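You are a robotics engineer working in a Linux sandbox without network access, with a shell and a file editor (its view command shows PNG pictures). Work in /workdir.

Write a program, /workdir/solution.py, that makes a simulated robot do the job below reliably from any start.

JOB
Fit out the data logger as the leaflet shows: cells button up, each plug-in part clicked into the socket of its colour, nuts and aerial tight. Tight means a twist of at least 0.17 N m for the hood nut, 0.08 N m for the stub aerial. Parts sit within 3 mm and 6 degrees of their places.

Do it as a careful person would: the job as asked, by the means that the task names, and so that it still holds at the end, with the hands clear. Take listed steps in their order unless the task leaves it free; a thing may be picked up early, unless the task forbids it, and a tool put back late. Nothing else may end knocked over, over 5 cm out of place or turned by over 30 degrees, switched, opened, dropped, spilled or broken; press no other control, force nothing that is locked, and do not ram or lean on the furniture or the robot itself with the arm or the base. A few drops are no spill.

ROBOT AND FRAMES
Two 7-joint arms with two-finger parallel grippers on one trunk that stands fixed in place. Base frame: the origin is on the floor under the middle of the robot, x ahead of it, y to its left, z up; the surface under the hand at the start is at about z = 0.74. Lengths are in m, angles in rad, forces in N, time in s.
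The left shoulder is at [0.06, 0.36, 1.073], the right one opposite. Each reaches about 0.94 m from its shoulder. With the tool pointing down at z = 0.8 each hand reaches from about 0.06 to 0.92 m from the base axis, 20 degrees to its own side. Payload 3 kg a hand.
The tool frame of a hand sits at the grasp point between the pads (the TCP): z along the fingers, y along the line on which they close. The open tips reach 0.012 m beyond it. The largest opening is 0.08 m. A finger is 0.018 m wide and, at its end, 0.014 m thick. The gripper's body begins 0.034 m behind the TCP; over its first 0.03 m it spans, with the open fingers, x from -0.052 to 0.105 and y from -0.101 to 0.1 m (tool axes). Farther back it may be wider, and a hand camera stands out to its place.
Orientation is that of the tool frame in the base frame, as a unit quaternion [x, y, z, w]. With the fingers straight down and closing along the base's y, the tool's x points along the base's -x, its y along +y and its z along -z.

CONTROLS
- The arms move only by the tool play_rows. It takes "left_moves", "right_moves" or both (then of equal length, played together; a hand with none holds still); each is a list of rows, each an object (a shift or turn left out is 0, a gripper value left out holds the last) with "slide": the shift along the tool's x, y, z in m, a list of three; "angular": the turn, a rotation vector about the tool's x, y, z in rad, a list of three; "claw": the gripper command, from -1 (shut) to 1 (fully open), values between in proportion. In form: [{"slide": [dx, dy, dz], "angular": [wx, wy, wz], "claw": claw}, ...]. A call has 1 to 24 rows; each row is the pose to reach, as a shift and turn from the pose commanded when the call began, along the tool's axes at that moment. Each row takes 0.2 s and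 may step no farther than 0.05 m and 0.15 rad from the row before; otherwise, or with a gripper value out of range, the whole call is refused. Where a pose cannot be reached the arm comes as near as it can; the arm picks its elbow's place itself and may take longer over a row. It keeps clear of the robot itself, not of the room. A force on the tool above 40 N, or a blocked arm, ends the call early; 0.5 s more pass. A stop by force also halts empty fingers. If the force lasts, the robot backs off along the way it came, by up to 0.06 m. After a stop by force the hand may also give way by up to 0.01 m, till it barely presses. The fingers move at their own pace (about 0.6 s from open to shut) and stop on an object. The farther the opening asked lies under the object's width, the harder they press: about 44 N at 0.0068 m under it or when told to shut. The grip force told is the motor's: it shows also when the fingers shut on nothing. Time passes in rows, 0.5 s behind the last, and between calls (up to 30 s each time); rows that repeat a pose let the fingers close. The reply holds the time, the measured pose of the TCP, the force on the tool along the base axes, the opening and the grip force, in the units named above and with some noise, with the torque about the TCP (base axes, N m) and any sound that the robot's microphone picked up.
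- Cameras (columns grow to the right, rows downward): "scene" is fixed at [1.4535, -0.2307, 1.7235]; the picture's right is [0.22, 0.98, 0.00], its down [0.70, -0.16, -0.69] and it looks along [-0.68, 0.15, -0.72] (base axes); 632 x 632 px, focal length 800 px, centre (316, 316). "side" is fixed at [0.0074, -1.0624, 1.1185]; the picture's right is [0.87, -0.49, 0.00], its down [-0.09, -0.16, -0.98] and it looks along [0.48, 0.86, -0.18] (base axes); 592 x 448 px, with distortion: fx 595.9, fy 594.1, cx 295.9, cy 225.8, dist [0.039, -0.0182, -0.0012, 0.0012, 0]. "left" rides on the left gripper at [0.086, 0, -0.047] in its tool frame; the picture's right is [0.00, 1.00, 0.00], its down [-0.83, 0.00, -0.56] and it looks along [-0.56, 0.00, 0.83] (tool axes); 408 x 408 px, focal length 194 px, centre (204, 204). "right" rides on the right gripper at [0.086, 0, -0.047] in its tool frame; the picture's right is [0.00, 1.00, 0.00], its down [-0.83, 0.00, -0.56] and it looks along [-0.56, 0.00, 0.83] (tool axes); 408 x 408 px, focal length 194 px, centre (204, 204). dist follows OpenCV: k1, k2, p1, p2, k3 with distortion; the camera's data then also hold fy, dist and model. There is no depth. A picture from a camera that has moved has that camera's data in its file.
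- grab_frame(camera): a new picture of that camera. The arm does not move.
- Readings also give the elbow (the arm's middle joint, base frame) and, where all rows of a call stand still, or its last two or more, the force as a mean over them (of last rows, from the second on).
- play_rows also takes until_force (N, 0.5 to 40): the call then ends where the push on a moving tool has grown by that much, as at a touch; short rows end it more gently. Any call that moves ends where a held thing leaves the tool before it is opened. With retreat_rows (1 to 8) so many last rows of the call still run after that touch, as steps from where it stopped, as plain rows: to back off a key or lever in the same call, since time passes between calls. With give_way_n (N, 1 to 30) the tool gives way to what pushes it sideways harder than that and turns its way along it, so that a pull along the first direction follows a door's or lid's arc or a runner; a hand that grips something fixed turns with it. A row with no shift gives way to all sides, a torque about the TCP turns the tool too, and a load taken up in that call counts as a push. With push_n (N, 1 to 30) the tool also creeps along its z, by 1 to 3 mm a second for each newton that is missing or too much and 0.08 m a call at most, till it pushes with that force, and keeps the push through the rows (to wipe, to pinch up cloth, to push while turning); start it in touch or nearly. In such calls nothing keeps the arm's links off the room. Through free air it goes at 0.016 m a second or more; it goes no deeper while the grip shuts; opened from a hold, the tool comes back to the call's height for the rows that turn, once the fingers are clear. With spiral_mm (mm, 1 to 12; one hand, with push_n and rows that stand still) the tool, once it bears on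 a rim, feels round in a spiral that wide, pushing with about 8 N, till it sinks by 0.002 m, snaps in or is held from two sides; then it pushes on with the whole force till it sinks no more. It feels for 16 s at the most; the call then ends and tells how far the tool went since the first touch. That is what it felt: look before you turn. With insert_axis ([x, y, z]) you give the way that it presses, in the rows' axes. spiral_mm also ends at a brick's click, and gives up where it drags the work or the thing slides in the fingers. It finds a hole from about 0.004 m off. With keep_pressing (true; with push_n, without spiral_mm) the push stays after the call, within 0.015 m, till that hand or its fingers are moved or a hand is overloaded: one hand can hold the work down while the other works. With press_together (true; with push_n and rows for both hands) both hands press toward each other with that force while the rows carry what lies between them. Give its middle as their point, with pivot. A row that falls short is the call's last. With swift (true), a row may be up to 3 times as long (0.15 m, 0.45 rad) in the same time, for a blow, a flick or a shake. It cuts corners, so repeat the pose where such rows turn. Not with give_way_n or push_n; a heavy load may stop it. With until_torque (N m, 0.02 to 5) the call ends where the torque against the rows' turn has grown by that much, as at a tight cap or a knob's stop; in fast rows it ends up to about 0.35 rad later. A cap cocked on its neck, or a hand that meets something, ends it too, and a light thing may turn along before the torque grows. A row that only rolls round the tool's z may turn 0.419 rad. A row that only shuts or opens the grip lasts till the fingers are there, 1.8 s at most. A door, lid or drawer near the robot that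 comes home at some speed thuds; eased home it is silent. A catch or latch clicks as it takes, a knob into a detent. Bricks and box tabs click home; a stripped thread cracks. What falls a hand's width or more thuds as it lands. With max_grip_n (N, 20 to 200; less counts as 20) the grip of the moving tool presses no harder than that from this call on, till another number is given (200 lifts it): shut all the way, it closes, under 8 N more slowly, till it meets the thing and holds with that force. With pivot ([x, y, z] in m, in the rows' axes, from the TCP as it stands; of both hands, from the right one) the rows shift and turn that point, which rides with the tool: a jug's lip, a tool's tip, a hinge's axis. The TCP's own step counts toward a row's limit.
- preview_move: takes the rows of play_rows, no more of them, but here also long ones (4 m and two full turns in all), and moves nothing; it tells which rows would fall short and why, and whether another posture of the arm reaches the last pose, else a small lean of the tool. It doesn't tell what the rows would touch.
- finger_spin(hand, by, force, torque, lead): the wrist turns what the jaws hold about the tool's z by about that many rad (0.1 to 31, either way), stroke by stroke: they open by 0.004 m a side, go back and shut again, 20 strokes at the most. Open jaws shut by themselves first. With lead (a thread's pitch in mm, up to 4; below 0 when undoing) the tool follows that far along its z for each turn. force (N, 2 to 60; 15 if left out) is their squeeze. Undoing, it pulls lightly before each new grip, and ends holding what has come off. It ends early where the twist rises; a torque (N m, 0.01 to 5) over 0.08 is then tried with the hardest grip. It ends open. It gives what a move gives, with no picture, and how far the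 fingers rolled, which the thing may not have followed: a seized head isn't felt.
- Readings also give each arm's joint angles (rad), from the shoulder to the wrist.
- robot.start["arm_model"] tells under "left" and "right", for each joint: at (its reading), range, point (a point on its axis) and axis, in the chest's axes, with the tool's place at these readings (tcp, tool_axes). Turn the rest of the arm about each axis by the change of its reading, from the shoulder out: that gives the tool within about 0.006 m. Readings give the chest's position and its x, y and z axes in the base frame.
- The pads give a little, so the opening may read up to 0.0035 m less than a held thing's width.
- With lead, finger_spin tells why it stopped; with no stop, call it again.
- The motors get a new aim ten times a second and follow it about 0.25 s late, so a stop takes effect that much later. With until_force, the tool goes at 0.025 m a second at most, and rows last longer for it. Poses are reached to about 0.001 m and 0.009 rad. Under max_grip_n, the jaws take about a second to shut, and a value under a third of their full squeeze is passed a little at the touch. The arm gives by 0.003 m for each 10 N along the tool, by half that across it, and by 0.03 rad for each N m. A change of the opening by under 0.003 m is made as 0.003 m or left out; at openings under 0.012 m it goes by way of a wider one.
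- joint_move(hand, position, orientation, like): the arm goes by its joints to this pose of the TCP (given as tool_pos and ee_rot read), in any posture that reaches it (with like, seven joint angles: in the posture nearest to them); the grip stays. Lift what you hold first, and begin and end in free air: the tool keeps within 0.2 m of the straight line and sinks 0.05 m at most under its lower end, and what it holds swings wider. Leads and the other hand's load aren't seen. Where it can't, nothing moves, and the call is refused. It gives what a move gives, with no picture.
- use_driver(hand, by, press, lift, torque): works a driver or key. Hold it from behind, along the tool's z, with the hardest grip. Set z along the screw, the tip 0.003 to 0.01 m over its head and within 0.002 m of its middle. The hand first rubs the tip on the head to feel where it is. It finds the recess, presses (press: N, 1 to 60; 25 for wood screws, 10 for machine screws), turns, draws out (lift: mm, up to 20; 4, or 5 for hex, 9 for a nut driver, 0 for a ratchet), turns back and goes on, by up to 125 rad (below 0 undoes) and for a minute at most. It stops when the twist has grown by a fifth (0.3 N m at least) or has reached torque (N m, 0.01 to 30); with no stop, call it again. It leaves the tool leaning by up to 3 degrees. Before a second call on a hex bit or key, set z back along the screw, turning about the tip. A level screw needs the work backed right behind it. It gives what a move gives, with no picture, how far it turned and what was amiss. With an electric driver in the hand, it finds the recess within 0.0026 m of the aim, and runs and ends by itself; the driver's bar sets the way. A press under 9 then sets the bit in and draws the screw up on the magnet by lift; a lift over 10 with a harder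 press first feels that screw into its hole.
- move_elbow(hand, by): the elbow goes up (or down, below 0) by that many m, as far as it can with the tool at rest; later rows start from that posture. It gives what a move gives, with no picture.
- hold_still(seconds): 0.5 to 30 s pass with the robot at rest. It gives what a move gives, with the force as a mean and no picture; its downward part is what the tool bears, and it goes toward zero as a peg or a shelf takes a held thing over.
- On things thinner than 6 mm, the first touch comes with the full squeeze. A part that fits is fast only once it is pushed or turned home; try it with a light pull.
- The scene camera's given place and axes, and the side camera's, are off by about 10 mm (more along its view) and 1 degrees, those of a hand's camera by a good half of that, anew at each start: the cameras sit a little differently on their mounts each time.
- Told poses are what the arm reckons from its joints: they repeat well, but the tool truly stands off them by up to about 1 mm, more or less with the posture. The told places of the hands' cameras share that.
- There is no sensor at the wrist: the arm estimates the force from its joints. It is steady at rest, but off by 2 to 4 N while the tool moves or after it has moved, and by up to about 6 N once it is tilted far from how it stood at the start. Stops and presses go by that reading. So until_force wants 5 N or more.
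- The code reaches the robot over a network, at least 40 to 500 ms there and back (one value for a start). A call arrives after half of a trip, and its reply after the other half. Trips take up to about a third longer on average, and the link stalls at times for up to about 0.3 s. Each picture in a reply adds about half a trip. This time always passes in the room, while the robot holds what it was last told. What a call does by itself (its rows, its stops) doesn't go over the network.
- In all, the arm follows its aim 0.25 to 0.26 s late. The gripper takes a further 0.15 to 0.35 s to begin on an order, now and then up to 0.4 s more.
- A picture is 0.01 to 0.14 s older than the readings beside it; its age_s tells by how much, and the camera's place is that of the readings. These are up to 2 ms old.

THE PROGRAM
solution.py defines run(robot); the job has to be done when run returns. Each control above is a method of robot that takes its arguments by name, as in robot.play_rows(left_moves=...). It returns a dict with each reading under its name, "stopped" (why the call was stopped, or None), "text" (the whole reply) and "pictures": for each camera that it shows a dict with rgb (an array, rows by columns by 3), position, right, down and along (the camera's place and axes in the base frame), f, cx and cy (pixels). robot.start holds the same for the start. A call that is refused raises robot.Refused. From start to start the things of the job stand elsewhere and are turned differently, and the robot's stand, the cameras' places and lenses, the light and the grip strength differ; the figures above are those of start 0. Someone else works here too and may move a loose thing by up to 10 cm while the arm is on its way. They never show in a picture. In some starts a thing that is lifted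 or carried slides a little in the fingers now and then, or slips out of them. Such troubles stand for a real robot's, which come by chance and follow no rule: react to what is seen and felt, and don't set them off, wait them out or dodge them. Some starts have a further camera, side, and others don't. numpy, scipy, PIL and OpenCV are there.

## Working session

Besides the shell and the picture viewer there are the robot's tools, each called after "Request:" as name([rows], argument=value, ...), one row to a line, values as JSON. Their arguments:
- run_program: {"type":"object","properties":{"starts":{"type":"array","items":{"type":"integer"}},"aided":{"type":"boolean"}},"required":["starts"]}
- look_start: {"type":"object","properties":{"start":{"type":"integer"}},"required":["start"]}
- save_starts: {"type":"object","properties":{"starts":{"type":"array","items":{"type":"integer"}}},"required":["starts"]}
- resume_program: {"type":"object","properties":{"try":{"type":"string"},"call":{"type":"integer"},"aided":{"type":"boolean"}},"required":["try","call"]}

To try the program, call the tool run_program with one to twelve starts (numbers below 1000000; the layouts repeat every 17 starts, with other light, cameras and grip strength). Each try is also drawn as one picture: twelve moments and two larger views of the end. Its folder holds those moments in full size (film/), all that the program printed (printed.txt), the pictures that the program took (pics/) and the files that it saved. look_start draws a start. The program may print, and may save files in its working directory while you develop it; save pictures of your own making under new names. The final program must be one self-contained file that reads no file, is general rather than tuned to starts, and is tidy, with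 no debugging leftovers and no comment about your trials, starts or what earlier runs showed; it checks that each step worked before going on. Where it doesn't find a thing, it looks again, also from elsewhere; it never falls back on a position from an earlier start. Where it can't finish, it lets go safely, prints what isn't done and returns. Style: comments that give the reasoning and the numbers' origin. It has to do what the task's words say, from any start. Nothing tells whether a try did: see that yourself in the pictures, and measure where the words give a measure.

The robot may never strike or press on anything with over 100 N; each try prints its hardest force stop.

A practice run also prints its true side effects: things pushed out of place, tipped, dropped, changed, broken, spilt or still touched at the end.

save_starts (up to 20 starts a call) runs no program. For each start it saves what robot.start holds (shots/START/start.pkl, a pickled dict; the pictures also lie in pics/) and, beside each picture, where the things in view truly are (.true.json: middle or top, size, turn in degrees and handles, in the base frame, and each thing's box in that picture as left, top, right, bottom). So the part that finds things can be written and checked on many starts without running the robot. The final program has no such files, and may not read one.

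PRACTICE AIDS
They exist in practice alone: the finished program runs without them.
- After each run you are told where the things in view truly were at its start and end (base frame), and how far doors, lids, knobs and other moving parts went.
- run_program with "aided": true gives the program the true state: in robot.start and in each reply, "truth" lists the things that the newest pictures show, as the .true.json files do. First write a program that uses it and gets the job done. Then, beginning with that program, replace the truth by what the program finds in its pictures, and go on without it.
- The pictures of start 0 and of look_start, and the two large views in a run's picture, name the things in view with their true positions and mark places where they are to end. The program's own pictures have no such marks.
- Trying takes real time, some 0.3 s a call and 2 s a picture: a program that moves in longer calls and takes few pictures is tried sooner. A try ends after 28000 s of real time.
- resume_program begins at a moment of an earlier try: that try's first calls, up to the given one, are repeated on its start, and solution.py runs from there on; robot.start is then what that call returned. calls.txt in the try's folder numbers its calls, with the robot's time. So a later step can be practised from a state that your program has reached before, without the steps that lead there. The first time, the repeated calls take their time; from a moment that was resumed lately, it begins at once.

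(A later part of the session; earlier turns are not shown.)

```bash
cd /workdir && wc -l src/*.py && cat src/a_maths.py src/b_solids.py
```

```text
    93 src/a_maths.py
   181 src/b_solids.py
   155 src/c_kit.py
   177 src/d_vision.py
   234 src/e_arms.py
    54 src/f_calib.py
   355 src/g_search.py
   282 src/h_plans.py
   257 src/i_shop.py
   375 src/j_job.py
  2163 total
import itertools
from contextlib import suppress
from functools import cached_property, lru_cache, partial

import cv2
import numpy as np
from scipy.spatial.transform import Rotation

MM = 0.001
DEG = np.pi / 180
X, Y, Z = np.eye(3)


# ---------------------------------------------------------------- rigid motions

def unit(v):
    return v / (np.linalg.norm(v, axis=-1, keepdims=True) + 1e-12)


def turn(vector):
    """Rotation matrix of a rotation vector."""
    return cv2.Rodrigues(np.asarray(vector, float))[0]


def turn_of(matrix):
    """Rotation vector of a rotation matrix."""
    return Rotation.from_matrix(matrix[:3, :3]).as_rotvec()


def frame(place=(0, 0, 0), axes=None):
    pose = np.eye(4)
    pose[:3, 3] = place
    if axes is not None:
        pose[:3, :3] = axes
    return pose


def shift(x=0.0, y=0.0, z=0.0):
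    return frame((x, y, z))


def spin(vector):
    return frame(axes=turn(vector))


def inverse(pose):
    return frame(-pose[:3, :3].T @ pose[:3, 3], pose[:3, :3].T)


def carry(pose, points):
    return np.asarray(points) @ pose[:3, :3].T + pose[:3, 3]


def nudged(pose, step):
    """The pose shifted by step[:3] and turned about its own origin by step[3:], in base axes."""
    return frame(pose[:3, 3] + step[:3], turn(step[3:]) @ pose[:3, :3])


def difference(goal, pose):
    """The step that nudges pose onto goal."""
    return np.r_[goal[:3, 3] - pose[:3, 3], turn_of(goal[:3, :3] @ pose[:3, :3].T)]


def distance(a, b):
    return np.linalg.norm(a[:3, 3] - b[:3, 3])


def angle_between(a, b):
    return np.arccos(np.clip(unit(a) @ unit(b), -1, 1))


def swing(a, b):
    """The least rotation that takes direction a to direction b."""
    return turn(unit(np.cross(a, b)) * angle_between(a, b))


def heading(v):
    return np.arctan2(v[1], v[0])


def wrapped(angle):
    return (angle + np.pi) % (2 * np.pi) - np.pi


# Fingers down, closing along the base's y, the hand camera on the robot's side.
DOWN = np.diag([-1.0, 1.0, -1.0])


def hand_pose(place, yaw=0.0, pitch=0.0):
    """A downward hand; positive pitch turns its camera toward looking straight down."""
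    return frame(place, turn(yaw * Z) @ turn(pitch * Y) @ DOWN)




# ---------------------------------------------------------------- solids and shapes

class Solid:
    """A convex piece between two outlines with equally many corners (given in mm).

    A mark is only the upper outline, such as the rim of a hole. A plain solid takes up room,
    but its edges are not looked for.
    """

    def __init__(self, lower, upper, colour, smooth=False, plain=False, mark=False):
        self.lower, self.upper = np.array(lower, float) * MM, np.array(upper, float) * MM
        self.colour, self.smooth, self.plain, self.mark = colour, smooth, plain, mark
        self.corners = np.vstack([self.lower, self.upper])
        self.middle = self.corners.mean(0)
        self.radius = np.linalg.norm(self.corners - self.middle, axis=1).max()
        along = np.roll(self.lower, -1, 0) - self.lower
        cap = np.cross(along[0], along[1])
        normals = unit(np.vstack([np.cross(along, self.upper - self.lower), cap, cap]))
        on_face = np.vstack([self.lower, self.lower[0], self.upper[0]])
        outward = np.sign(np.sum(normals * (on_face - self.middle), 1))
        self.normals = normals * outward[:, None]
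        self.offsets = np.sum(self.normals * on_face, 1)

    def edges(self):
        """Each edge as (from, to, one face, other face, only seen as a silhouette)."""
        n = len(self.lower)
        for i in range(n):
            j = (i + 1) % n
            yield self.upper[i], self.upper[j], i, n + 1, False
            if not self.mark:
                yield self.lower[i], self.lower[j], i, n, False
                yield self.lower[i], self.upper[i], i, (i - 1) % n, self.smooth

    def skin(self, spacing):
        """Points spread over the faces, each with its normal and the area it stands for."""
        n = len(self.lower)
        quads = [(self.lower[i], self.lower[(i + 1) % n], self.upper[i], self.upper[(i + 1) % n], i)
                 for i in range(n)]
        for face, rim in ((n, self.lower), (n + 1, self.upper)):
            hub = rim.mean(0)
            quads += ([(hub, hub, rim[i], rim[(i + 2) % n], face) for i in range(0, n, 2)]
                      if self.smooth else [(rim[0], rim[1], rim[3], rim[2], face)])
        for a, b, c, d, face in quads:
            for v in spread(np.linalg.norm(c - a), spacing):
                left, right = a + v * (c - a), b + v * (d - b)
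                across = spread(np.linalg.norm(right - left), spacing)
                count = len(across) * len(spread(np.linalg.norm(c - a), spacing))
                area = np.linalg.norm(np.cross(right - left, c - a)) / count
                for u in across:
                    yield np.r_[left + u * (right - left), self.normals[face], area]

    def gap(self, points):
        """How far the points lie outside (below 0: inside); a little short near corners."""
        return (points @ self.normals.T - self.offsets).max(-1)

    def hides(self, points, eye):
        """Which points lie behind or inside this solid, as seen from the eye."""
        height = points @ self.normals.T - self.offsets + 0.25 * MM
        rate = (eye - points) @ self.normals.T
        crossing = -height / np.where(abs(rate) < 1e-12, 1e-12, rate)
        enters = np.where(rate < 0, crossing, 0).max(1)
        leaves = np.where(rate >= 0, crossing, 1).min(1)
        return leaves > np.maximum(enters, 0)


def spread(length, spacing):
    """Fractions of a length, evenly spread and about that far apart."""
    count = max(1, round(length / spacing))
    return (np.arange(count) + 0.5) / count


def box(x, y, z, colour, at=(0, 0), foot=None, foot_at=None, **flags):
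    """A block x by y from z[0] up to z[1]; foot is its lower outline where that differs."""
    def outline(size, middle, height):
        return [(middle[0] + i * size[0] / 2, middle[1] + j * size[1] / 2, height)
                for i, j in ((-1, -1), (1, -1), (1, 1), (-1, 1))]
    return Solid(outline(foot or (x, y), foot_at or at, z[0]), outline((x, y), at, z[1]),
                 colour, **flags)


def rod(diameter, z, colour, at=(0, 0), foot=None, **flags):
    """An upright cylinder, or a cone where the foot's diameter differs."""
    angles = np.arange(20) * np.pi / 10

    def outline(d, height):
        r = d / 2 * 1.006  # a 20-sided outline then lies as much outside the circle as inside
        return np.c_[at[0] + r * np.cos(angles), at[1] + r * np.sin(angles), np.full(20, height)]
    return Solid(outline(foot or diameter, z[0]), outline(diameter, z[1]), colour,
                 smooth=True, **flags)


def sphere_directions(count):
    """Evenly spread directions, along a golden-angle spiral."""
    heights = 1 - 2 * (np.arange(count) + 0.5) / count
    angles, radii = np.arange(count) * np.pi * (3 - 5 ** 0.5), np.sqrt(1 - heights ** 2)
    return np.c_[radii * np.cos(angles), radii * np.sin(angles), heights]


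DIRECTIONS = sphere_directions(300)


class Shape:
    """A rigid thing made of solids, with points along its edges and over its skin."""

    def __init__(self, solids, spacing=3 * MM):
        self.solids, self.spacing = [s for s in solids if not s.mark], spacing
        self.corners = np.vstack([s.corners for s in self.solids])
        self.middle = (self.corners.min(0) + self.corners.max(0)) / 2
        self.radius = np.linalg.norm(self.corners - self.middle, axis=1).max()
        rows = [np.r_[a + t * (b - a), unit(b - a), solid.normals[one], solid.normals[other],
                      smooth, np.linalg.norm(b - a) / len(spread(np.linalg.norm(b - a), spacing / 2))]
                for solid in solids if not solid.plain
                for a, b, one, other, smooth in solid.edges()
                for t in spread(np.linalg.norm(b - a), spacing / 2)]
        rows = np.reshape(rows, (-1, 14))
        self.points, self.tangents, self.one, self.other = np.split(rows[:, :12], 4, axis=1)
        self.smooth, self.lengths = rows[:, 12] > 0, rows[:, 13]

    def gap(self, points):
        return np.min([s.gap(points) for s in self.solids], 0)

    def hides(self, points, eye):
        hidden = np.zeros(len(points), bool)
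        sight = unit(points - eye)
        for solid in self.solids:
            to_middle = solid.middle - eye
            near = to_middle @ to_middle - (sight @ to_middle) ** 2 < solid.radius ** 2
            if near.any():
                hidden[near] |= solid.hides(points[near], eye)
        return hidden

    def visible_edges(self, eye):
        """Indices of the edge points seen from the eye, and which of them are silhouette."""
        sight = eye - self.points
        one, other = np.sum(sight * self.one, 1) > 0, np.sum(sight * self.other, 1) > 0
        seen = np.flatnonzero(np.where(self.smooth, one != other, one | other))
        seen = seen[~self.hides(self.points[seen], eye)]
        return seen, (one != other)[seen]

    @cached_property
    def skin(self):
        """Outer surface: points, normals, areas and indices into COLOURS."""
        rows = np.array([np.r_[row, list(COLOURS).index(solid.colour)] for solid in self.solids
                         for row in solid.skin(self.spacing)])
        rows = rows[self.gap(rows[:, :3] + 0.1 * MM * rows[:, 3:6]) > 0]
        return rows[:, :3], rows[:, 3:6], rows[:, 6], rows[:, 7].astype(int)

    @cached_property
    def bulk(self):
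        """Enough points of the shape to tell where it touches down."""
        points = self.skin[0]
        return np.vstack([self.corners, points[::1 + len(points) // (300 if self.radius > 50 * MM else 20)]])

    @cached_property
    def aspects(self):
        """What shows from each of DIRECTIONS, so that many poses can be scored at once.

        Gives a sample of skin points and one of edge points, with the area and the length that
        each point of them stands for.
        """
        points, normals, areas, _ = self.skin
        count, aspects = 64, []
        for direction in DIRECTIONS:
            eye = self.middle + direction * max(0.15, 2 * self.radius)
            shown = np.maximum(np.sum(unit(eye - points) * normals, 1), 0) * areas
            shown[self.hides(points, eye)] = 0
            seen, outline = self.visible_edges(eye)
            # Edges between two faces of one colour are often too faint to count fully.
            lengths = np.zeros(len(self.points))
            lengths[seen] = self.lengths[seen] * np.where(outline, 1, 0.4) * np.linalg.norm(
                np.cross(self.tangents[seen], direction), axis=1)
            aspects.append((evenly(shown, count), shown.sum() / count,
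                            evenly(lengths, count), lengths.sum() / count))
        return [np.array(column) for column in zip(*aspects)]


def evenly(weights, count):
    """Picks so many indices, each as often as its weight deserves."""
    return np.searchsorted(np.cumsum(weights), (np.arange(count) + 0.5) / count * weights.sum())
```

```bash
cd /workdir && cat src/c_kit.py
```

```text
# ---------------------------------------------------------------- the kit and the hand
# All sizes are in mm, measured in close-up pictures. The kit's frame lies on the mat under the
# middle of the base, x toward the leaflet. A part's z is its axis, upward when it is fitted.

CUPS = [(36, y) for y in (80, 40, 0, -40)]
RING = (36, -80)
STUDS = [(0, 111), (0, -111)]
MAT_THICKNESS = 10 * MM
TABLE_Z = 0.74   # "about", by the task; the fit of the base may move it a little

BASE = Shape(
    [box(144, 260, (0, 8), "white", plain=True)]
    + [box(14, 262, (0, 14), "white", (x, 0), plain=True) for x in (-73, 73)]
    + [box(160, 14, (0, 14), "white", (0, y), plain=True) for y in (-131, 131)]
    + [rod(33.8, (8, 22.8), "black", at) for at in CUPS]
    + [rod(27, (22, 22.8), "black", at, mark=True) for at in CUPS]
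    + [rod(27.5, (8, 19), "orange", RING), rod(20.6, (18, 19), "orange", RING, mark=True)]
    + [box(47.6, 9.6, (8, 19.2), "black", (-32, y)) for y in (-91, 0, 91)]
    + [rod(4, (19, 25), "silver", (-18, y), plain=True) for y in (-91, 91)]
    + [rod(12, (8, 69), "silver", at) for at in STUDS]
    + [rod(5.8, (69, 85.5), "silver", at) for at in STUDS], spacing=5 * MM)

# Empty holders for the plug-in parts.
HOLDERS = Shape([box(12.5, length, (0, 9), "silver", at) for at, length in (
    ((-75, -210), 17.4), ((-75, -255), 17.4), ((-75, -300), 20.4), ((-20, -210), 17.4),
    ((-20, -255), 14.4), ((-20, -300), 17.4), ((35, -255), 26.4))])
# The two bars on which the board lies at first.
RACK = Shape([box(44, 12, (0, 12), "silver", (147, y), plain=True) for y in (-60, 60)])
MAT = box(318, 718, (-10, 0), "mat", (35.5, 0))
TABLE = box(730, 1230, (-40, -10), "table", (-35, 75))
# The leaflet leans back by 30 degrees; slabs stand in for its slope.
LEAFLET = Shape([box(200, 430, (-10, top), "white", (313 + 0.577 * below, 0), plain=True)
                 for below, top in itertools.pairwise([*range(-10, 90, 4), *range(90, 271, 20)])])
# Other things lie on the table beyond the hood, so the hands keep 10 cm above it there.
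ASIDE = box(810, 300, (-10, 90), "table", (-5, 550))
# So they do above the bench to the table's right, and they keep off the posts of the shelf.
SURROUNDINGS = Shape([ASIDE, box(700, 500, (-10, 190), "table", (-655, -865)),
                      *(box(70, 70, (-10, 700), "table", (375, y)) for y in (-535, 675))])
# The shelf hangs 0.68 m above the table, and the wrist reaches up to 0.29 m above the TCP.
HIGHEST = TABLE_Z + 0.68 - 0.29 - 0.03

# Each socket's place along the board and its length, from the board's middle.
SOCKETS = {"red": (72, 17.4), "yellow": (49, 17.4), "white": (26, 17.4), "blue": (3, 17.4),
           "pink": (-19, 14.4), "black": (-42, 20.2), "silver": (-70, 26.3)}
SOCKET_X, SOCKET_TOP = -6, 11.2
CHIPS = [(-55.5, 12), (-9.5, 20), (30, 8), (60, 12)]
FINGER_REACH, FINGER_HALF = 12 * MM, 9 * MM


@lru_cache(maxsize=None)
def hand_shape(opening):
    """The hand in its tool frame, at an opening given in whole tenths of a millimetre."""
    solids = [box(42, 202, (-112, -34), "white", plain=True)]
    for side in (-1, 1):
        face = opening / 20
        solids += [box(18, 9, (-5, 10.3), "black", (0, side * (face + 4.7))),
                   box(18, 5, (-6, 12), "white", (0, side * (face + 11.6)), plain=True),
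                   box(18, 6, (-24, -6), "white", (0, side * (face + 11.2)), foot=(22, 10),
                       foot_at=(0, side * (face + 21)), plain=True),
                   box(22, 16, (-34, -24), "white", (0, side * (face + 18)), plain=True)]
    return Shape(solids)


# What its own camera can't see of the hand: a cable box, the camera, its bracket and the wrist.
HAND_BACK = Shape([box(26, 32, (-82, -45), "black", (-40, 0), plain=True),
                   box(38, 28, (-84, -45), "black", (95, 0), plain=True),
                   box(60, 12, (-98, -66), "black", (50, 0), plain=True),
                   box(96, 96, (-160, -112), "white", plain=True)])


class Kind:
    """A sort of loose part.

    Each of grips, foot and waists is a point of the part with the widths there along its x, y and
    z (0 where the pads may not close that way). A grip is where the TCP holds it to fit it. The
    foot is as far as a hand may cover it that passes it to the other. Waists will do to move it.
    It is recognised by its sign, which lies perch above the ground.
    """

    def __init__(self, name, solids, grips, foot=None, waists=None, rests=(), spacing=3 * MM,
                 sign=None, perch=0):
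        self.name, self.shape = name, Shape(solids, spacing)
        self.sign, self.perch = Shape(sign) if sign else self.shape, perch * MM
        self.colour, self.body = (sign or solids)[0].colour, Shape(solids[:1], spacing)
        self.is_round = all(solid.smooth for solid in solids)
        self.is_large = self.shape.radius > 50 * MM
        self.is_pale = self.colour in ("white", "silver")
        self.holds = {role: np.array(stations) * MM for role, stations in
                      dict(fit=grips, give=[foot] if foot else [], move=waists or grips).items()}
        self.rests = [np.eye(3)] + [turn(np.array(rest) * DEG) for rest in rests]

    def lean(self, up):
        """The angle from the nearest way of lying still, given "up" in the part's own axes."""
        if self.is_round:
            return np.min([abs(np.arccos(np.clip(up[..., 2], -1, 1)) - np.arccos(rest[2, 2]))
                           for rest in self.rests], 0)
        return np.arccos(np.clip(np.max([abs(up @ rest[2]) for rest in self.rests], 0), -1, 1))


def station(z, widths, at=(0, 0)):
    return (*at, z), (*widths, 0, 0)[:3]


def plug_in(name, colour, width, length, tongue="black"):
    """A plug or module: a body 12 mm thick on a tongue."""
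    shoulder = TONGUE - length / 2
    solids = [box(width - 0.3, 11.6, (shoulder, length / 2), colour),
              box(width - 5, 6, (-length / 2, shoulder), tongue)]
    # The fingertips, 12 mm beyond the TCP, stay 3 mm above the socket.
    return Kind(name, solids, [station(shoulder + 15, (0, 12))], station(shoulder - 1.5, (width - 5, 6)),
                [station(TONGUE / 2, (width, 12)), station(0, (0, 0, length))],
                rests=(ON_FACE, ON_SIDE, ON_HEAD))


TONGUE = 8.4
ON_FACE, ON_SIDE, ON_HEAD = (90, 0, 0), (0, 90, 0), (180, 0, 0)
PLUGS = [plug_in(f"{colour} plug", colour, 16, 25) for colour in ("blue", "white", "yellow", "red")]
MODULES = [plug_in("radio module", "silver", 25, 36), plug_in("memory module", "black", 19, 32),
           plug_in("fuse", "pink", 13, 22, tongue="gold")]
CELL = Kind("cell", [rod(26, (-25, 10.3), "purple"), rod(26, (10.3, 21.5), "white"),
                     rod(24, (21.5, 22.5), "white", foot=26), rod(8, (22.5, 25), "silver")],
            [station(21, (26,))], station(3, (26,)),
            [station(0, (26, 0, 50)), station(12, (26,)), station(-12, (26,))], rests=(ON_FACE, ON_HEAD))
CANISTER = Kind("desiccant canister", [rod(19.8, (-18, 9.7), "orange"), rod(20, (9.7, 17.6), "white")],
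                [station(17, (20,))], station(0, (20,)),
                [station(0, (20, 0, 36)), station(8, (20,))], rests=(ON_FACE, ON_HEAD))
NUT = Kind("nut", [rod(14.6, (-10, -1), "black"), rod(25, (-1, 9.8), "black"),
                   rod(6, (9, 9.8), "black", mark=True)],
           [station(10, (24,))], station(-2.5, (14.5,)),
           [station(4.5, (24,)), station(0, (0, 0, 20))], rests=(ON_FACE, ON_HEAD))
AERIAL = Kind("aerial", [rod(23, (-33, -19.5), "black"), rod(16, (-19.5, -16.5), "black", foot=23),
                         rod(11.8, (-16.5, 31), "black", foot=16),
                         rod(6, (31, 34), "black", foot=11.8, plain=True)],
              [station(19, (13,))], station(2.5, (15.5,)),
              [station(-5, (15.5,)), station(8, (14,)), station(-26, (23,)), station(0.5, (0, 0, 67))],
              rests=(ON_FACE, (96, 0, 0)))
# The board is held by any of its sockets.
BOARD = Kind("circuit board",
             [box(50.4, 194, (0, 2), "green")]
             + [box(12.5, length, (2, SOCKET_TOP), colour, (SOCKET_X, y))
                for colour, (y, length) in SOCKETS.items()]
             + [box(10, length, (2, 2.3), "black", (15, y), plain=True) for y, length in CHIPS]
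             + [rod(5.7, (1, 2), "black", (14, y), mark=True) for y in (-91, 91)],
             [station(16, (12.5,), (SOCKET_X, y)) for y, _ in SOCKETS.values()], spacing=4 * MM)
# The hood is held by the block on it and known by that and the white round it, as its walls
# are see-through and make poor edges.
HOOD_BLOCK = [box(24, 54.3, (65, 82.4), "black"), rod(7.5, (82.4, 92.4), "gold")]
HOOD = Kind("hood",
            [box(144, 260, (64, 65), "white", plain=True), box(144, 260, (0, 64), "clear", plain=True),
             box(144, 260, (64, 65), "white", mark=True)]
            + HOOD_BLOCK + [rod(7.8, (64, 65), "black", at, mark=True) for at in STUDS],
            [station(79.5, (25,))], spacing=6 * MM, perch=64,
            sign=HOOD_BLOCK + [box(48, 78, (64, 65), "white", plain=True)])
```

```bash
cd /workdir && cat src/d_vision.py
```

```text
# ---------------------------------------------------------------- pictures

# Each material in logarithms, against the bare table beside it: brightness, its spread,
# redness (red over green) and blueness (blue over the other two). Measured in close-ups.
COLOURS = {"mat": (-0.6, 0.16, -0.1, 0.22), "table": (-0.02, 0.1, 0, 0), "clear": (-0.5, 0.6, -0.03, 0.08),
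           "white": (0.05, 0.22, 0, 0.02), "silver": (-0.25, 0.35, 0, 0.02), "black": (-1.1, 0.3, -0.01, 0.06),
           "red": (-0.5, 0.3, 0.78, -0.42), "yellow": (-0.25, 0.3, 0.12, -0.92),
           "blue": (-0.25, 0.3, -0.41, 0.56), "pink": (-0.15, 0.3, 0.46, 0.09),
           "purple": (-0.75, 0.3, 0.27, 0.48), "orange": (-0.45, 0.3, 0.42, -0.77),
           "gold": (-0.1, 0.4, 0.15, -0.6), "green": (-0.75, 0.3, -0.6, -0.05)}


class Thing:
    """A shape at a pose in the base frame."""

    def __init__(self, shape, pose):
        self.shape, self.pose = shape, pose

    @property
    def place(self):
        return self.pose[:3, 3]

    def pieces(self):
        """The corners of each solid."""
        return [carry(self.pose, solid.corners) for solid in self.shape.solids]

    def hides(self, points, eye):
        back = inverse(self.pose)
        return self.shape.hides(carry(back, points), carry(back, eye))


def pieces_of(things):
    return [corners for thing in things for corners in thing.pieces()]


def sample(image, pixels):
    """The image's values between its pixels, for an array of rows of (column, row) pairs."""
    return cv2.remap(image, pixels.astype(np.float32), None, cv2.INTER_LINEAR,
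                     borderMode=cv2.BORDER_REPLICATE)


class View:
    """A picture from a hand camera."""

    def __init__(self, arm, picture):
        self.arm = arm
        # The camera's told axes have more digits than the tool's quaternion.
        axes = told_pose(picture)[:3, :3] @ arm.told_mount[:3, :3].T
        self.tool = frame(arm.pose[:3, 3], axes)
        self.hand = Thing(hand_shape(round(arm.width * 1e4)), self.tool)
        self.f, self.centre = picture["f"], np.array([picture["cx"], picture["cy"]]) - 0.5
        self.rgb = cv2.GaussianBlur(np.asarray(picture["rgb"], np.float32), (0, 0), 0.7)
        self.size = np.array(self.rgb.shape[1::-1])

    @property
    def camera(self):
        return self.tool @ self.arm.mount

    @property
    def eye(self):
        return self.camera[:3, 3]

    def pixels(self, local):
        """Where points given in the camera's frame show."""
        return local[..., :2] / np.maximum(local[..., 2:], 5 * MM) * self.f + self.centre

    def project(self, points):
        return self.pixels(carry(inverse(self.camera), points))

    def within(self, pixels, border=4):
        return np.all((pixels > border) & (pixels < self.size - 1 - border), -1)

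    def outline(self, corners):
        """The pixel outline of a convex piece, cut off where it reaches behind the camera."""
        local = carry(inverse(self.camera), corners) - 10 * MM * Z
        ahead, behind = local[local[:, 2] > 0], local[local[:, 2] <= 0, None]
        cuts = ahead + (behind - ahead) * ahead[:, 2:] / (ahead[:, 2:] - behind[..., 2:])
        pixels = self.pixels(np.vstack([ahead, cuts.reshape(-1, 3)]) + 10 * MM * Z)
        return cv2.convexHull(np.round(pixels).astype(np.int32)) if len(ahead) else -np.ones((3, 2), np.int32)

    def nearest_edges(self, points, tangents, reach):
        """Looks across each projected edge point for the edge in the picture.

        Gives the direction looked along, how many pixels off the edge lies and how sure it is.
        """
        pixels = self.project(points)
        along = unit(self.project(points + 0.1 * MM * tangents) - pixels)
        across = along[:, ::-1] * (-1, 1)
        steps = np.arange(-reach - 1, reach + 1.01, 0.5)
        line = pixels[:, None] + steps[:, None] * across[:, None]
        profile = sum(sample(self.rgb, line + k * along[:, None]) for k in (-1, 0, 1)) / 3
        slope = np.linalg.norm(profile[:, 2:] - profile[:, :-2], axis=2)
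        # The same contrast makes a smaller step in a dark place.
        strength = slope[:, 1:-1] / (0.04 * profile[:, 2:-2].mean(2) + 4)
        peak = (slope[:, 1:-1] >= slope[:, 2:]) & (slope[:, 1:-1] > slope[:, :-2])
        merit = peak * strength / (strength + 2) * np.exp(-(steps[2:-2] / reach) ** 2)
        rows, best = np.arange(len(points)), merit.argmax(1)
        before, top, after = (slope[rows, best + k] for k in range(3))
        fine = np.clip(0.25 * (before - after) / np.minimum(before - 2 * top + after, -1e-6), -1, 1)
        strength = strength[rows, best] * peak[rows, best]
        return across, steps[best + 2] + fine, strength ** 2 / (strength ** 2 + 1)


def edge_equations(thing, view, reach, screens):
    """For each visible edge point: its place, its pixel shift per metre, its offset and weight."""
    shape, eye = thing.shape, view.eye
    seen, outline = shape.visible_edges(carry(inverse(thing.pose), eye))
    points = carry(thing.pose, shape.points[seen])
    keep = view.within(view.project(points))
    for screen in screens:
        if screen is not thing:
            keep &= ~screen.hides(points, eye)
    seen, outline, points = seen[keep], outline[keep], points[keep]
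    if not len(seen):
        return points, points, np.zeros(0), np.zeros(0)
    tangents = shape.tangents[seen] @ thing.pose[:3, :3].T
    across, offsets, sure = view.nearest_edges(points, tangents, reach)
    local = carry(inverse(view.camera), points)
    rates = np.c_[across, -np.sum(across * local[:, :2], 1) / local[:, 2]] * view.f / local[:, 2:]
    # Neighbouring points share their errors: a stretch of about six pixels counts once.
    stretch = shape.lengths[seen] * np.linalg.norm(np.cross(tangents, unit(points - eye)), axis=1)
    weights = sure * np.where(outline, 1, 0.5) * np.minimum(stretch * view.f / local[:, 2] / 6, 1)
    return points, rates @ view.camera[:3, :3].T, offsets, weights


def robust_step(rows, offsets, weights, prior, drift, reach):
    """Least squares that discounts stray edges; prior and drift hold the unknowns near their start."""
    step = np.zeros(len(drift))
    for _ in range(6):
        trust = weights / (1 + ((offsets - rows @ step) / (0.3 * reach)) ** 2) / 0.5 ** 2
        step = np.linalg.solve(rows.T @ (rows * trust[:, None]) + prior,
                               rows.T @ (offsets * trust) - prior @ drift)
    return step


def leeway(shifts, turns, axes=np.eye(3)):
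    """Information matrix of a pose that may be off by so many mm and degrees along these axes."""
    sigmas = np.r_[np.broadcast_to(shifts, 3) * MM, np.broadcast_to(turns, 3) * DEG]
    both = np.kron(np.eye(2), axes)
    return both @ np.diag(sigmas ** -2.0) @ both.T


def fit_edges(thing, views, prior, screens=(), reaches=(3, 2, 1.5), anchor=None):
    """Moves the thing until its edges lie on those in the pictures."""
    anchor = thing.pose if anchor is None else anchor
    for reach in reaches:
        found = [edge_equations(thing, view, reach, [view.hand, *screens]) for view in views]
        points, rates, offsets, weights = map(np.concatenate, zip(*found))
        rows = np.c_[rates, np.cross(points - thing.pose[:3, 3], rates)]
        step = robust_step(rows, offsets, weights, prior, difference(thing.pose, anchor), reach)
        thing.pose = nudged(thing.pose, step)


def fit_mount(arm, base, views):
    """Fits the camera's place on the hand, and the base's pose, to the base and the pads.

    Gives how many pixels the edges are typically off afterwards.
    """
    prior = np.zeros((12, 12))
    prior[:6, :6], prior[6:, 6:] = leeway(20, (0.05, 0.05, 5)), leeway(10, 1.5)
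    anchor = base.pose
    for reach in (6, 5, 4, 3, 2, 2, 1.5, 1.5):
        found = []
        for view, on_hand in itertools.product(views, (False, True)):
            thing = view.hand if on_hand else base
            points, rates, offsets, weights = edge_equations(thing, view, reach, [view.hand])
            of_base = np.c_[rates, np.cross(points - base.pose[:3, 3], rates)] * (not on_hand)
            of_mount = -np.c_[rates, np.cross(points - view.eye, rates)]
            found.append((np.c_[of_base, of_mount @ np.kron(np.eye(2), view.tool[:3, :3])],
                          offsets, weights))
        drift = np.r_[difference(base.pose, anchor), difference(arm.mount, arm.told_mount)]
        rows, offsets, weights = map(np.concatenate, zip(*found))
        step = robust_step(rows, offsets, weights, prior, drift, reach)
        base.pose, arm.mount = nudged(base.pose, step[:6]), nudged(arm.mount, step[6:])
    return np.average(abs(offsets), weights=weights)
```

```bash
cd /workdir && cat src/e_arms.py
```

```text
# ---------------------------------------------------------------- arms

class Trouble(Exception):
    """A step went wrong in a way that a fresh look and another attempt may mend.

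    Where a part has gone from its place, the trouble comes with it, at its last known pose.
    """

    def __init__(self, what, gone=None):
        super().__init__(what)
        self.gone = gone


class NoWay(Trouble):
    """The arm has not set out, as it has no clear way."""


class Refusal(NoWay):
    """The robot has refused a call."""


WIDEST = 80 * MM
TOUCH = 8          # N; the force reading wanders by up to 6 N
LEAST_BEND = 0.8   # the elbow is straight at 0.47 rad; this leaves a centimetre of reach spare


def told_pose(picture):
    axes = np.transpose([picture["right"], picture["down"], picture["along"]])
    return frame(picture["position"], Rotation.from_matrix(axes).as_matrix())


def lean_and_yaw(pose):
    """Splits a hand's attitude into a turn about the vertical and then a lean from straight down."""
    lean = swing(-Z, pose[:3, 2])
    return turn_of(lean), heading((lean.T @ pose[:3, :3] @ DOWN)[:, 0])


def is_near(goal, pose, within):
    error = difference(goal, pose)
    return np.linalg.norm(error[:3]) < within and np.linalg.norm(error[3:]) < within / 0.12


class Arm:
    """One arm: its readings, its kinematics and its moves."""

    def __init__(self, rig, name):
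        self.rig, self.name = rig, name
        self.side = 1 if name == "left" else -1
        start = rig.reading
        model = start["arm_model"][name]
        chest = frame(start["chest position"], np.transpose(start["chest axes"]))
        self.at = np.array(model["at"])
        # Near the end of the last joint the arm would swing its elbow out to help, so keep well off.
        self.lowest, self.highest = np.transpose(model["range"]) + np.outer((1, -1), [0.08] * 6 + [0.3])
        self.pivots = carry(chest, model["point"])
        self.axes = unit(np.array(model["axis"]) @ chest[:3, :3].T)
        axes = Rotation.from_matrix(np.transpose(model["tool_axes"])).as_matrix()
        self.tool_at = chest @ frame(model["tcp"], axes)
        self.shoulder = self.pivots[1]
        self.told_mount = inverse(self.pose) @ told_pose(start["pictures"][name])
        self.mount = self.told_mount   # the camera in the tool frame, until it is calibrated
        self.light = None   # the bare table's tones in its camera
        # The part in the fingers, its pose in the tool frame and the opening when it was taken.
        self.held = self.hold = self.held_width = None

    def read(self, what):
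        return np.array(self.rig.reading[f"{self.name}_{what}"])

    @property
    def pose(self):
        return frame(self.read("tool_pos"), Rotation.from_quat(self.read("ee_rot")).as_matrix())

    @property
    def width(self):
        return float(self.read("width"))

    def to_wrist(self, pose):
        return pose[:3, 3] - 0.2 * pose[:3, 2] - self.shoulder

    def wound_yaw(self, pose):
        """The hand's yaw, counted the way round that the last joint can go."""
        middle = heading(self.to_wrist(pose)) + self.side * (self.lowest[6] + self.highest[6]) / 2
        return middle + wrapped(lean_and_yaw(pose)[1] - middle)

    def forward(self, joints):
        """The tool's pose and Jacobian at these joint angles."""
        moved, axes, pivots = np.eye(4), [], []
        for axis, pivot, angle in zip(self.axes, self.pivots, joints - self.at):
            axes.append(moved[:3, :3] @ axis)
            pivots.append(carry(moved, pivot))
            rotation = turn(axis * angle)
            moved = moved @ frame(pivot - rotation @ pivot, rotation)
        pose = moved @ self.tool_at
        return pose, np.hstack([np.cross(axes, pose[:3, 3] - pivots), axes]).T

    def solve(self, pose):
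        """Joint angles for a pose with the elbow up; None if it is out of reach."""
        reach = self.to_wrist(pose)
        if np.linalg.norm(reach) > 0.85 or np.hypot(*reach[:2]) < 0.2:
            return None
        bearing = heading(reach)
        joints = np.array([-self.side * bearing, 0.2, 0, 2, 0, 1, self.side * (self.wound_yaw(pose) - bearing)])
        for _ in range(30):
            joints = np.clip(joints, self.lowest, self.highest)
            reached, jacobian = self.forward(joints)
            error = difference(pose, reached)
            if np.linalg.norm(error[:3]) < 1 * MM and np.linalg.norm(error[3:]) < 0.01:
                return joints if joints[3] > LEAST_BEND else None
            # The third joint swings the elbow out sideways, so it is used least.
            freedom = jacobian * np.array([1, 1, 0.05, 1, 1, 1, 1])
            step = freedom.T @ np.linalg.solve(freedom @ jacobian.T + 1e-4 * np.eye(6), error)
            joints = joints + step * min(1, 0.4 / abs(step).max())
        return None

    def play(self, rows, **options):
        """Plays rows and gives why they stopped; only where options ask for a stop is that no trouble."""
        why = self.rig.call("play_rows", **{f"{self.name}_moves": rows}, **options)
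        if why and not options:
            raise Trouble(why)
        return why

    def rows_to(self, goal, speed):
        way = inverse(self.pose) @ goal
        slide, angular = way[:3, 3], turn_of(way)
        # Rows take 0.2 s and may turn 0.15 rad; the first and the last are half as long.
        count = int(max(np.linalg.norm(slide) / (0.2 * speed), np.linalg.norm(angular) / 0.1)) + 1
        return [dict(slide=(t * slide).tolist(), angular=(t * angular).tolist())
                for t in np.r_[spread(min(count, 23), 1), 1]]

    def move(self, goal, speed=0.2, **options):
        """Goes straight to a goal nearby; gives why it stopped, where options ask for a stop."""
        why = self.play(self.rows_to(goal, speed), **options)
        if not why and not is_near(goal, self.pose, 6 * MM):
            raise Trouble(f"the {self.name} arm fell short")
        return why

    def feel_to(self, goal):
        """Moves gently, and raises if the hand meets something before it is all but there."""
        if self.move(goal, until_force=TOUCH) and distance(goal, self.pose) > 2.5 * MM:
            raise Trouble(f"the {self.name} hand met something")

    def push(self, goal, force):
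        """Pushes down toward the goal with a force.

        The arm yields by 0.3 mm per N, so it aims deeper. At 5 mm/s the stop's lag adds only 4 N.
        """
        deeper = shift(z=-(0.3 * force + 2) * MM) @ goal
        if not self.play(self.rows_to(deeper, 0.005), until_force=force):
            # Only a stop takes the load off by itself.
            self.play([{"slide": (inverse(deeper) @ self.pose)[:3, 3].tolist()}])

    def feel_round(self):
        """Seeks the hole under a part that stands on its rim."""
        self.play([{}] * 8, push_n=10, spiral_mm=4, insert_axis=(-self.pose[2, :3]).tolist())

    def jiggle(self):
        """Circles and twists a wide part under a light push, so that it drops over a lip or a pin.

        The play there is about 1 mm, and the arm yields by nearly as much again.
        """
        rows = [dict(slide=[1.7 * MM * np.cos(angle), 1.7 * MM * np.sin(angle), 0],
                     angular=[0, 0, 1 * DEG * np.sin(1.5 * angle)]) for angle in np.arange(22) * 4 * np.pi / 22]
        self.play(rows + [{}, {}], push_n=10)

    def unwind(self):
        """Rolls the open hand till its last joint is in the middle of its range."""
        way = (self.lowest[6] + self.highest[6]) / 2 - self.read("joint angles")[6]
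        self.move(self.pose @ spin(-self.side * way * Z))

    def swing_to(self, goal):
        """Goes by the joints into the elbow-up posture; over long ways, rows let the elbow drift."""
        joints = self.solve(goal)
        if joints is None:
            raise NoWay(f"the {self.name} arm can't reach so far")
        why = self.rig.call("joint_move", hand=self.name, position=goal[:3, 3].tolist(), like=joints.tolist(),
                            orientation=Rotation.from_matrix(goal[:3, :3]).as_quat().tolist())
        if why:
            raise Trouble(why)

    def withdraw(self):
        """Goes straight up in one row, as pressing may leave the commanded pose well too deep."""
        self.play([{"slide": (48 * MM * self.pose[2, :3]).tolist()}])

    def open(self, opening):
        self.held = None
        if abs(opening - self.width) > 2 * MM:
            self.play([{"claw": min(1, 2 * opening / WIDEST - 1)}])

    def release(self):
        self.open(self.width + 10 * MM)
        self.withdraw()

    def shut(self):
        # A limit above the full squeeze takes nothing from it, but the jaws meet the part gently.
        self.play([{"claw": -1}], max_grip_n=80)

    def take(self, part, hold):
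        self.held, self.hold, self.held_width = part, hold, self.width

    def check_grip(self):
        """Raises if the fingers have closed further on the held part."""
        if self.held and self.width < self.held_width - 3 * MM:
            part, self.held = self.held, None
            self.rig.call("hold_still", seconds=1)   # time enough for empty fingers to shut
            if self.width > 2 * MM:
                self.take(part, self.hold)
                raise Trouble(f"the {part.name} has twisted in the fingers")
            part.pose = self.pose @ self.hold
            raise Trouble(f"the {part.name} has left the fingers", part)


class Rig:
    """The robot: both arms and the newest readings."""

    def __init__(self, robot):
        self.robot, self.reading = robot, robot.start
        self.clicks = 0   # how many have been heard
        self.arms = [Arm(self, "left"), Arm(self, "right")]

    def call(self, control, **arguments):
        """Gives why the call was stopped, or an empty text."""
        try:
            self.reading = getattr(self.robot, control)(**arguments)
        except self.robot.Refused as refusal:
            raise Refusal(f"{control} was refused ({refusal})") from None
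        self.clicks += "snap" in self.reading["text"].partition("heard:")[2]
        for arm in self.arms:
            arm.check_grip()
        return self.reading["stopped"] or ""

    def other(self, arm):
        return self.arms[arm is self.arms[0]]
```

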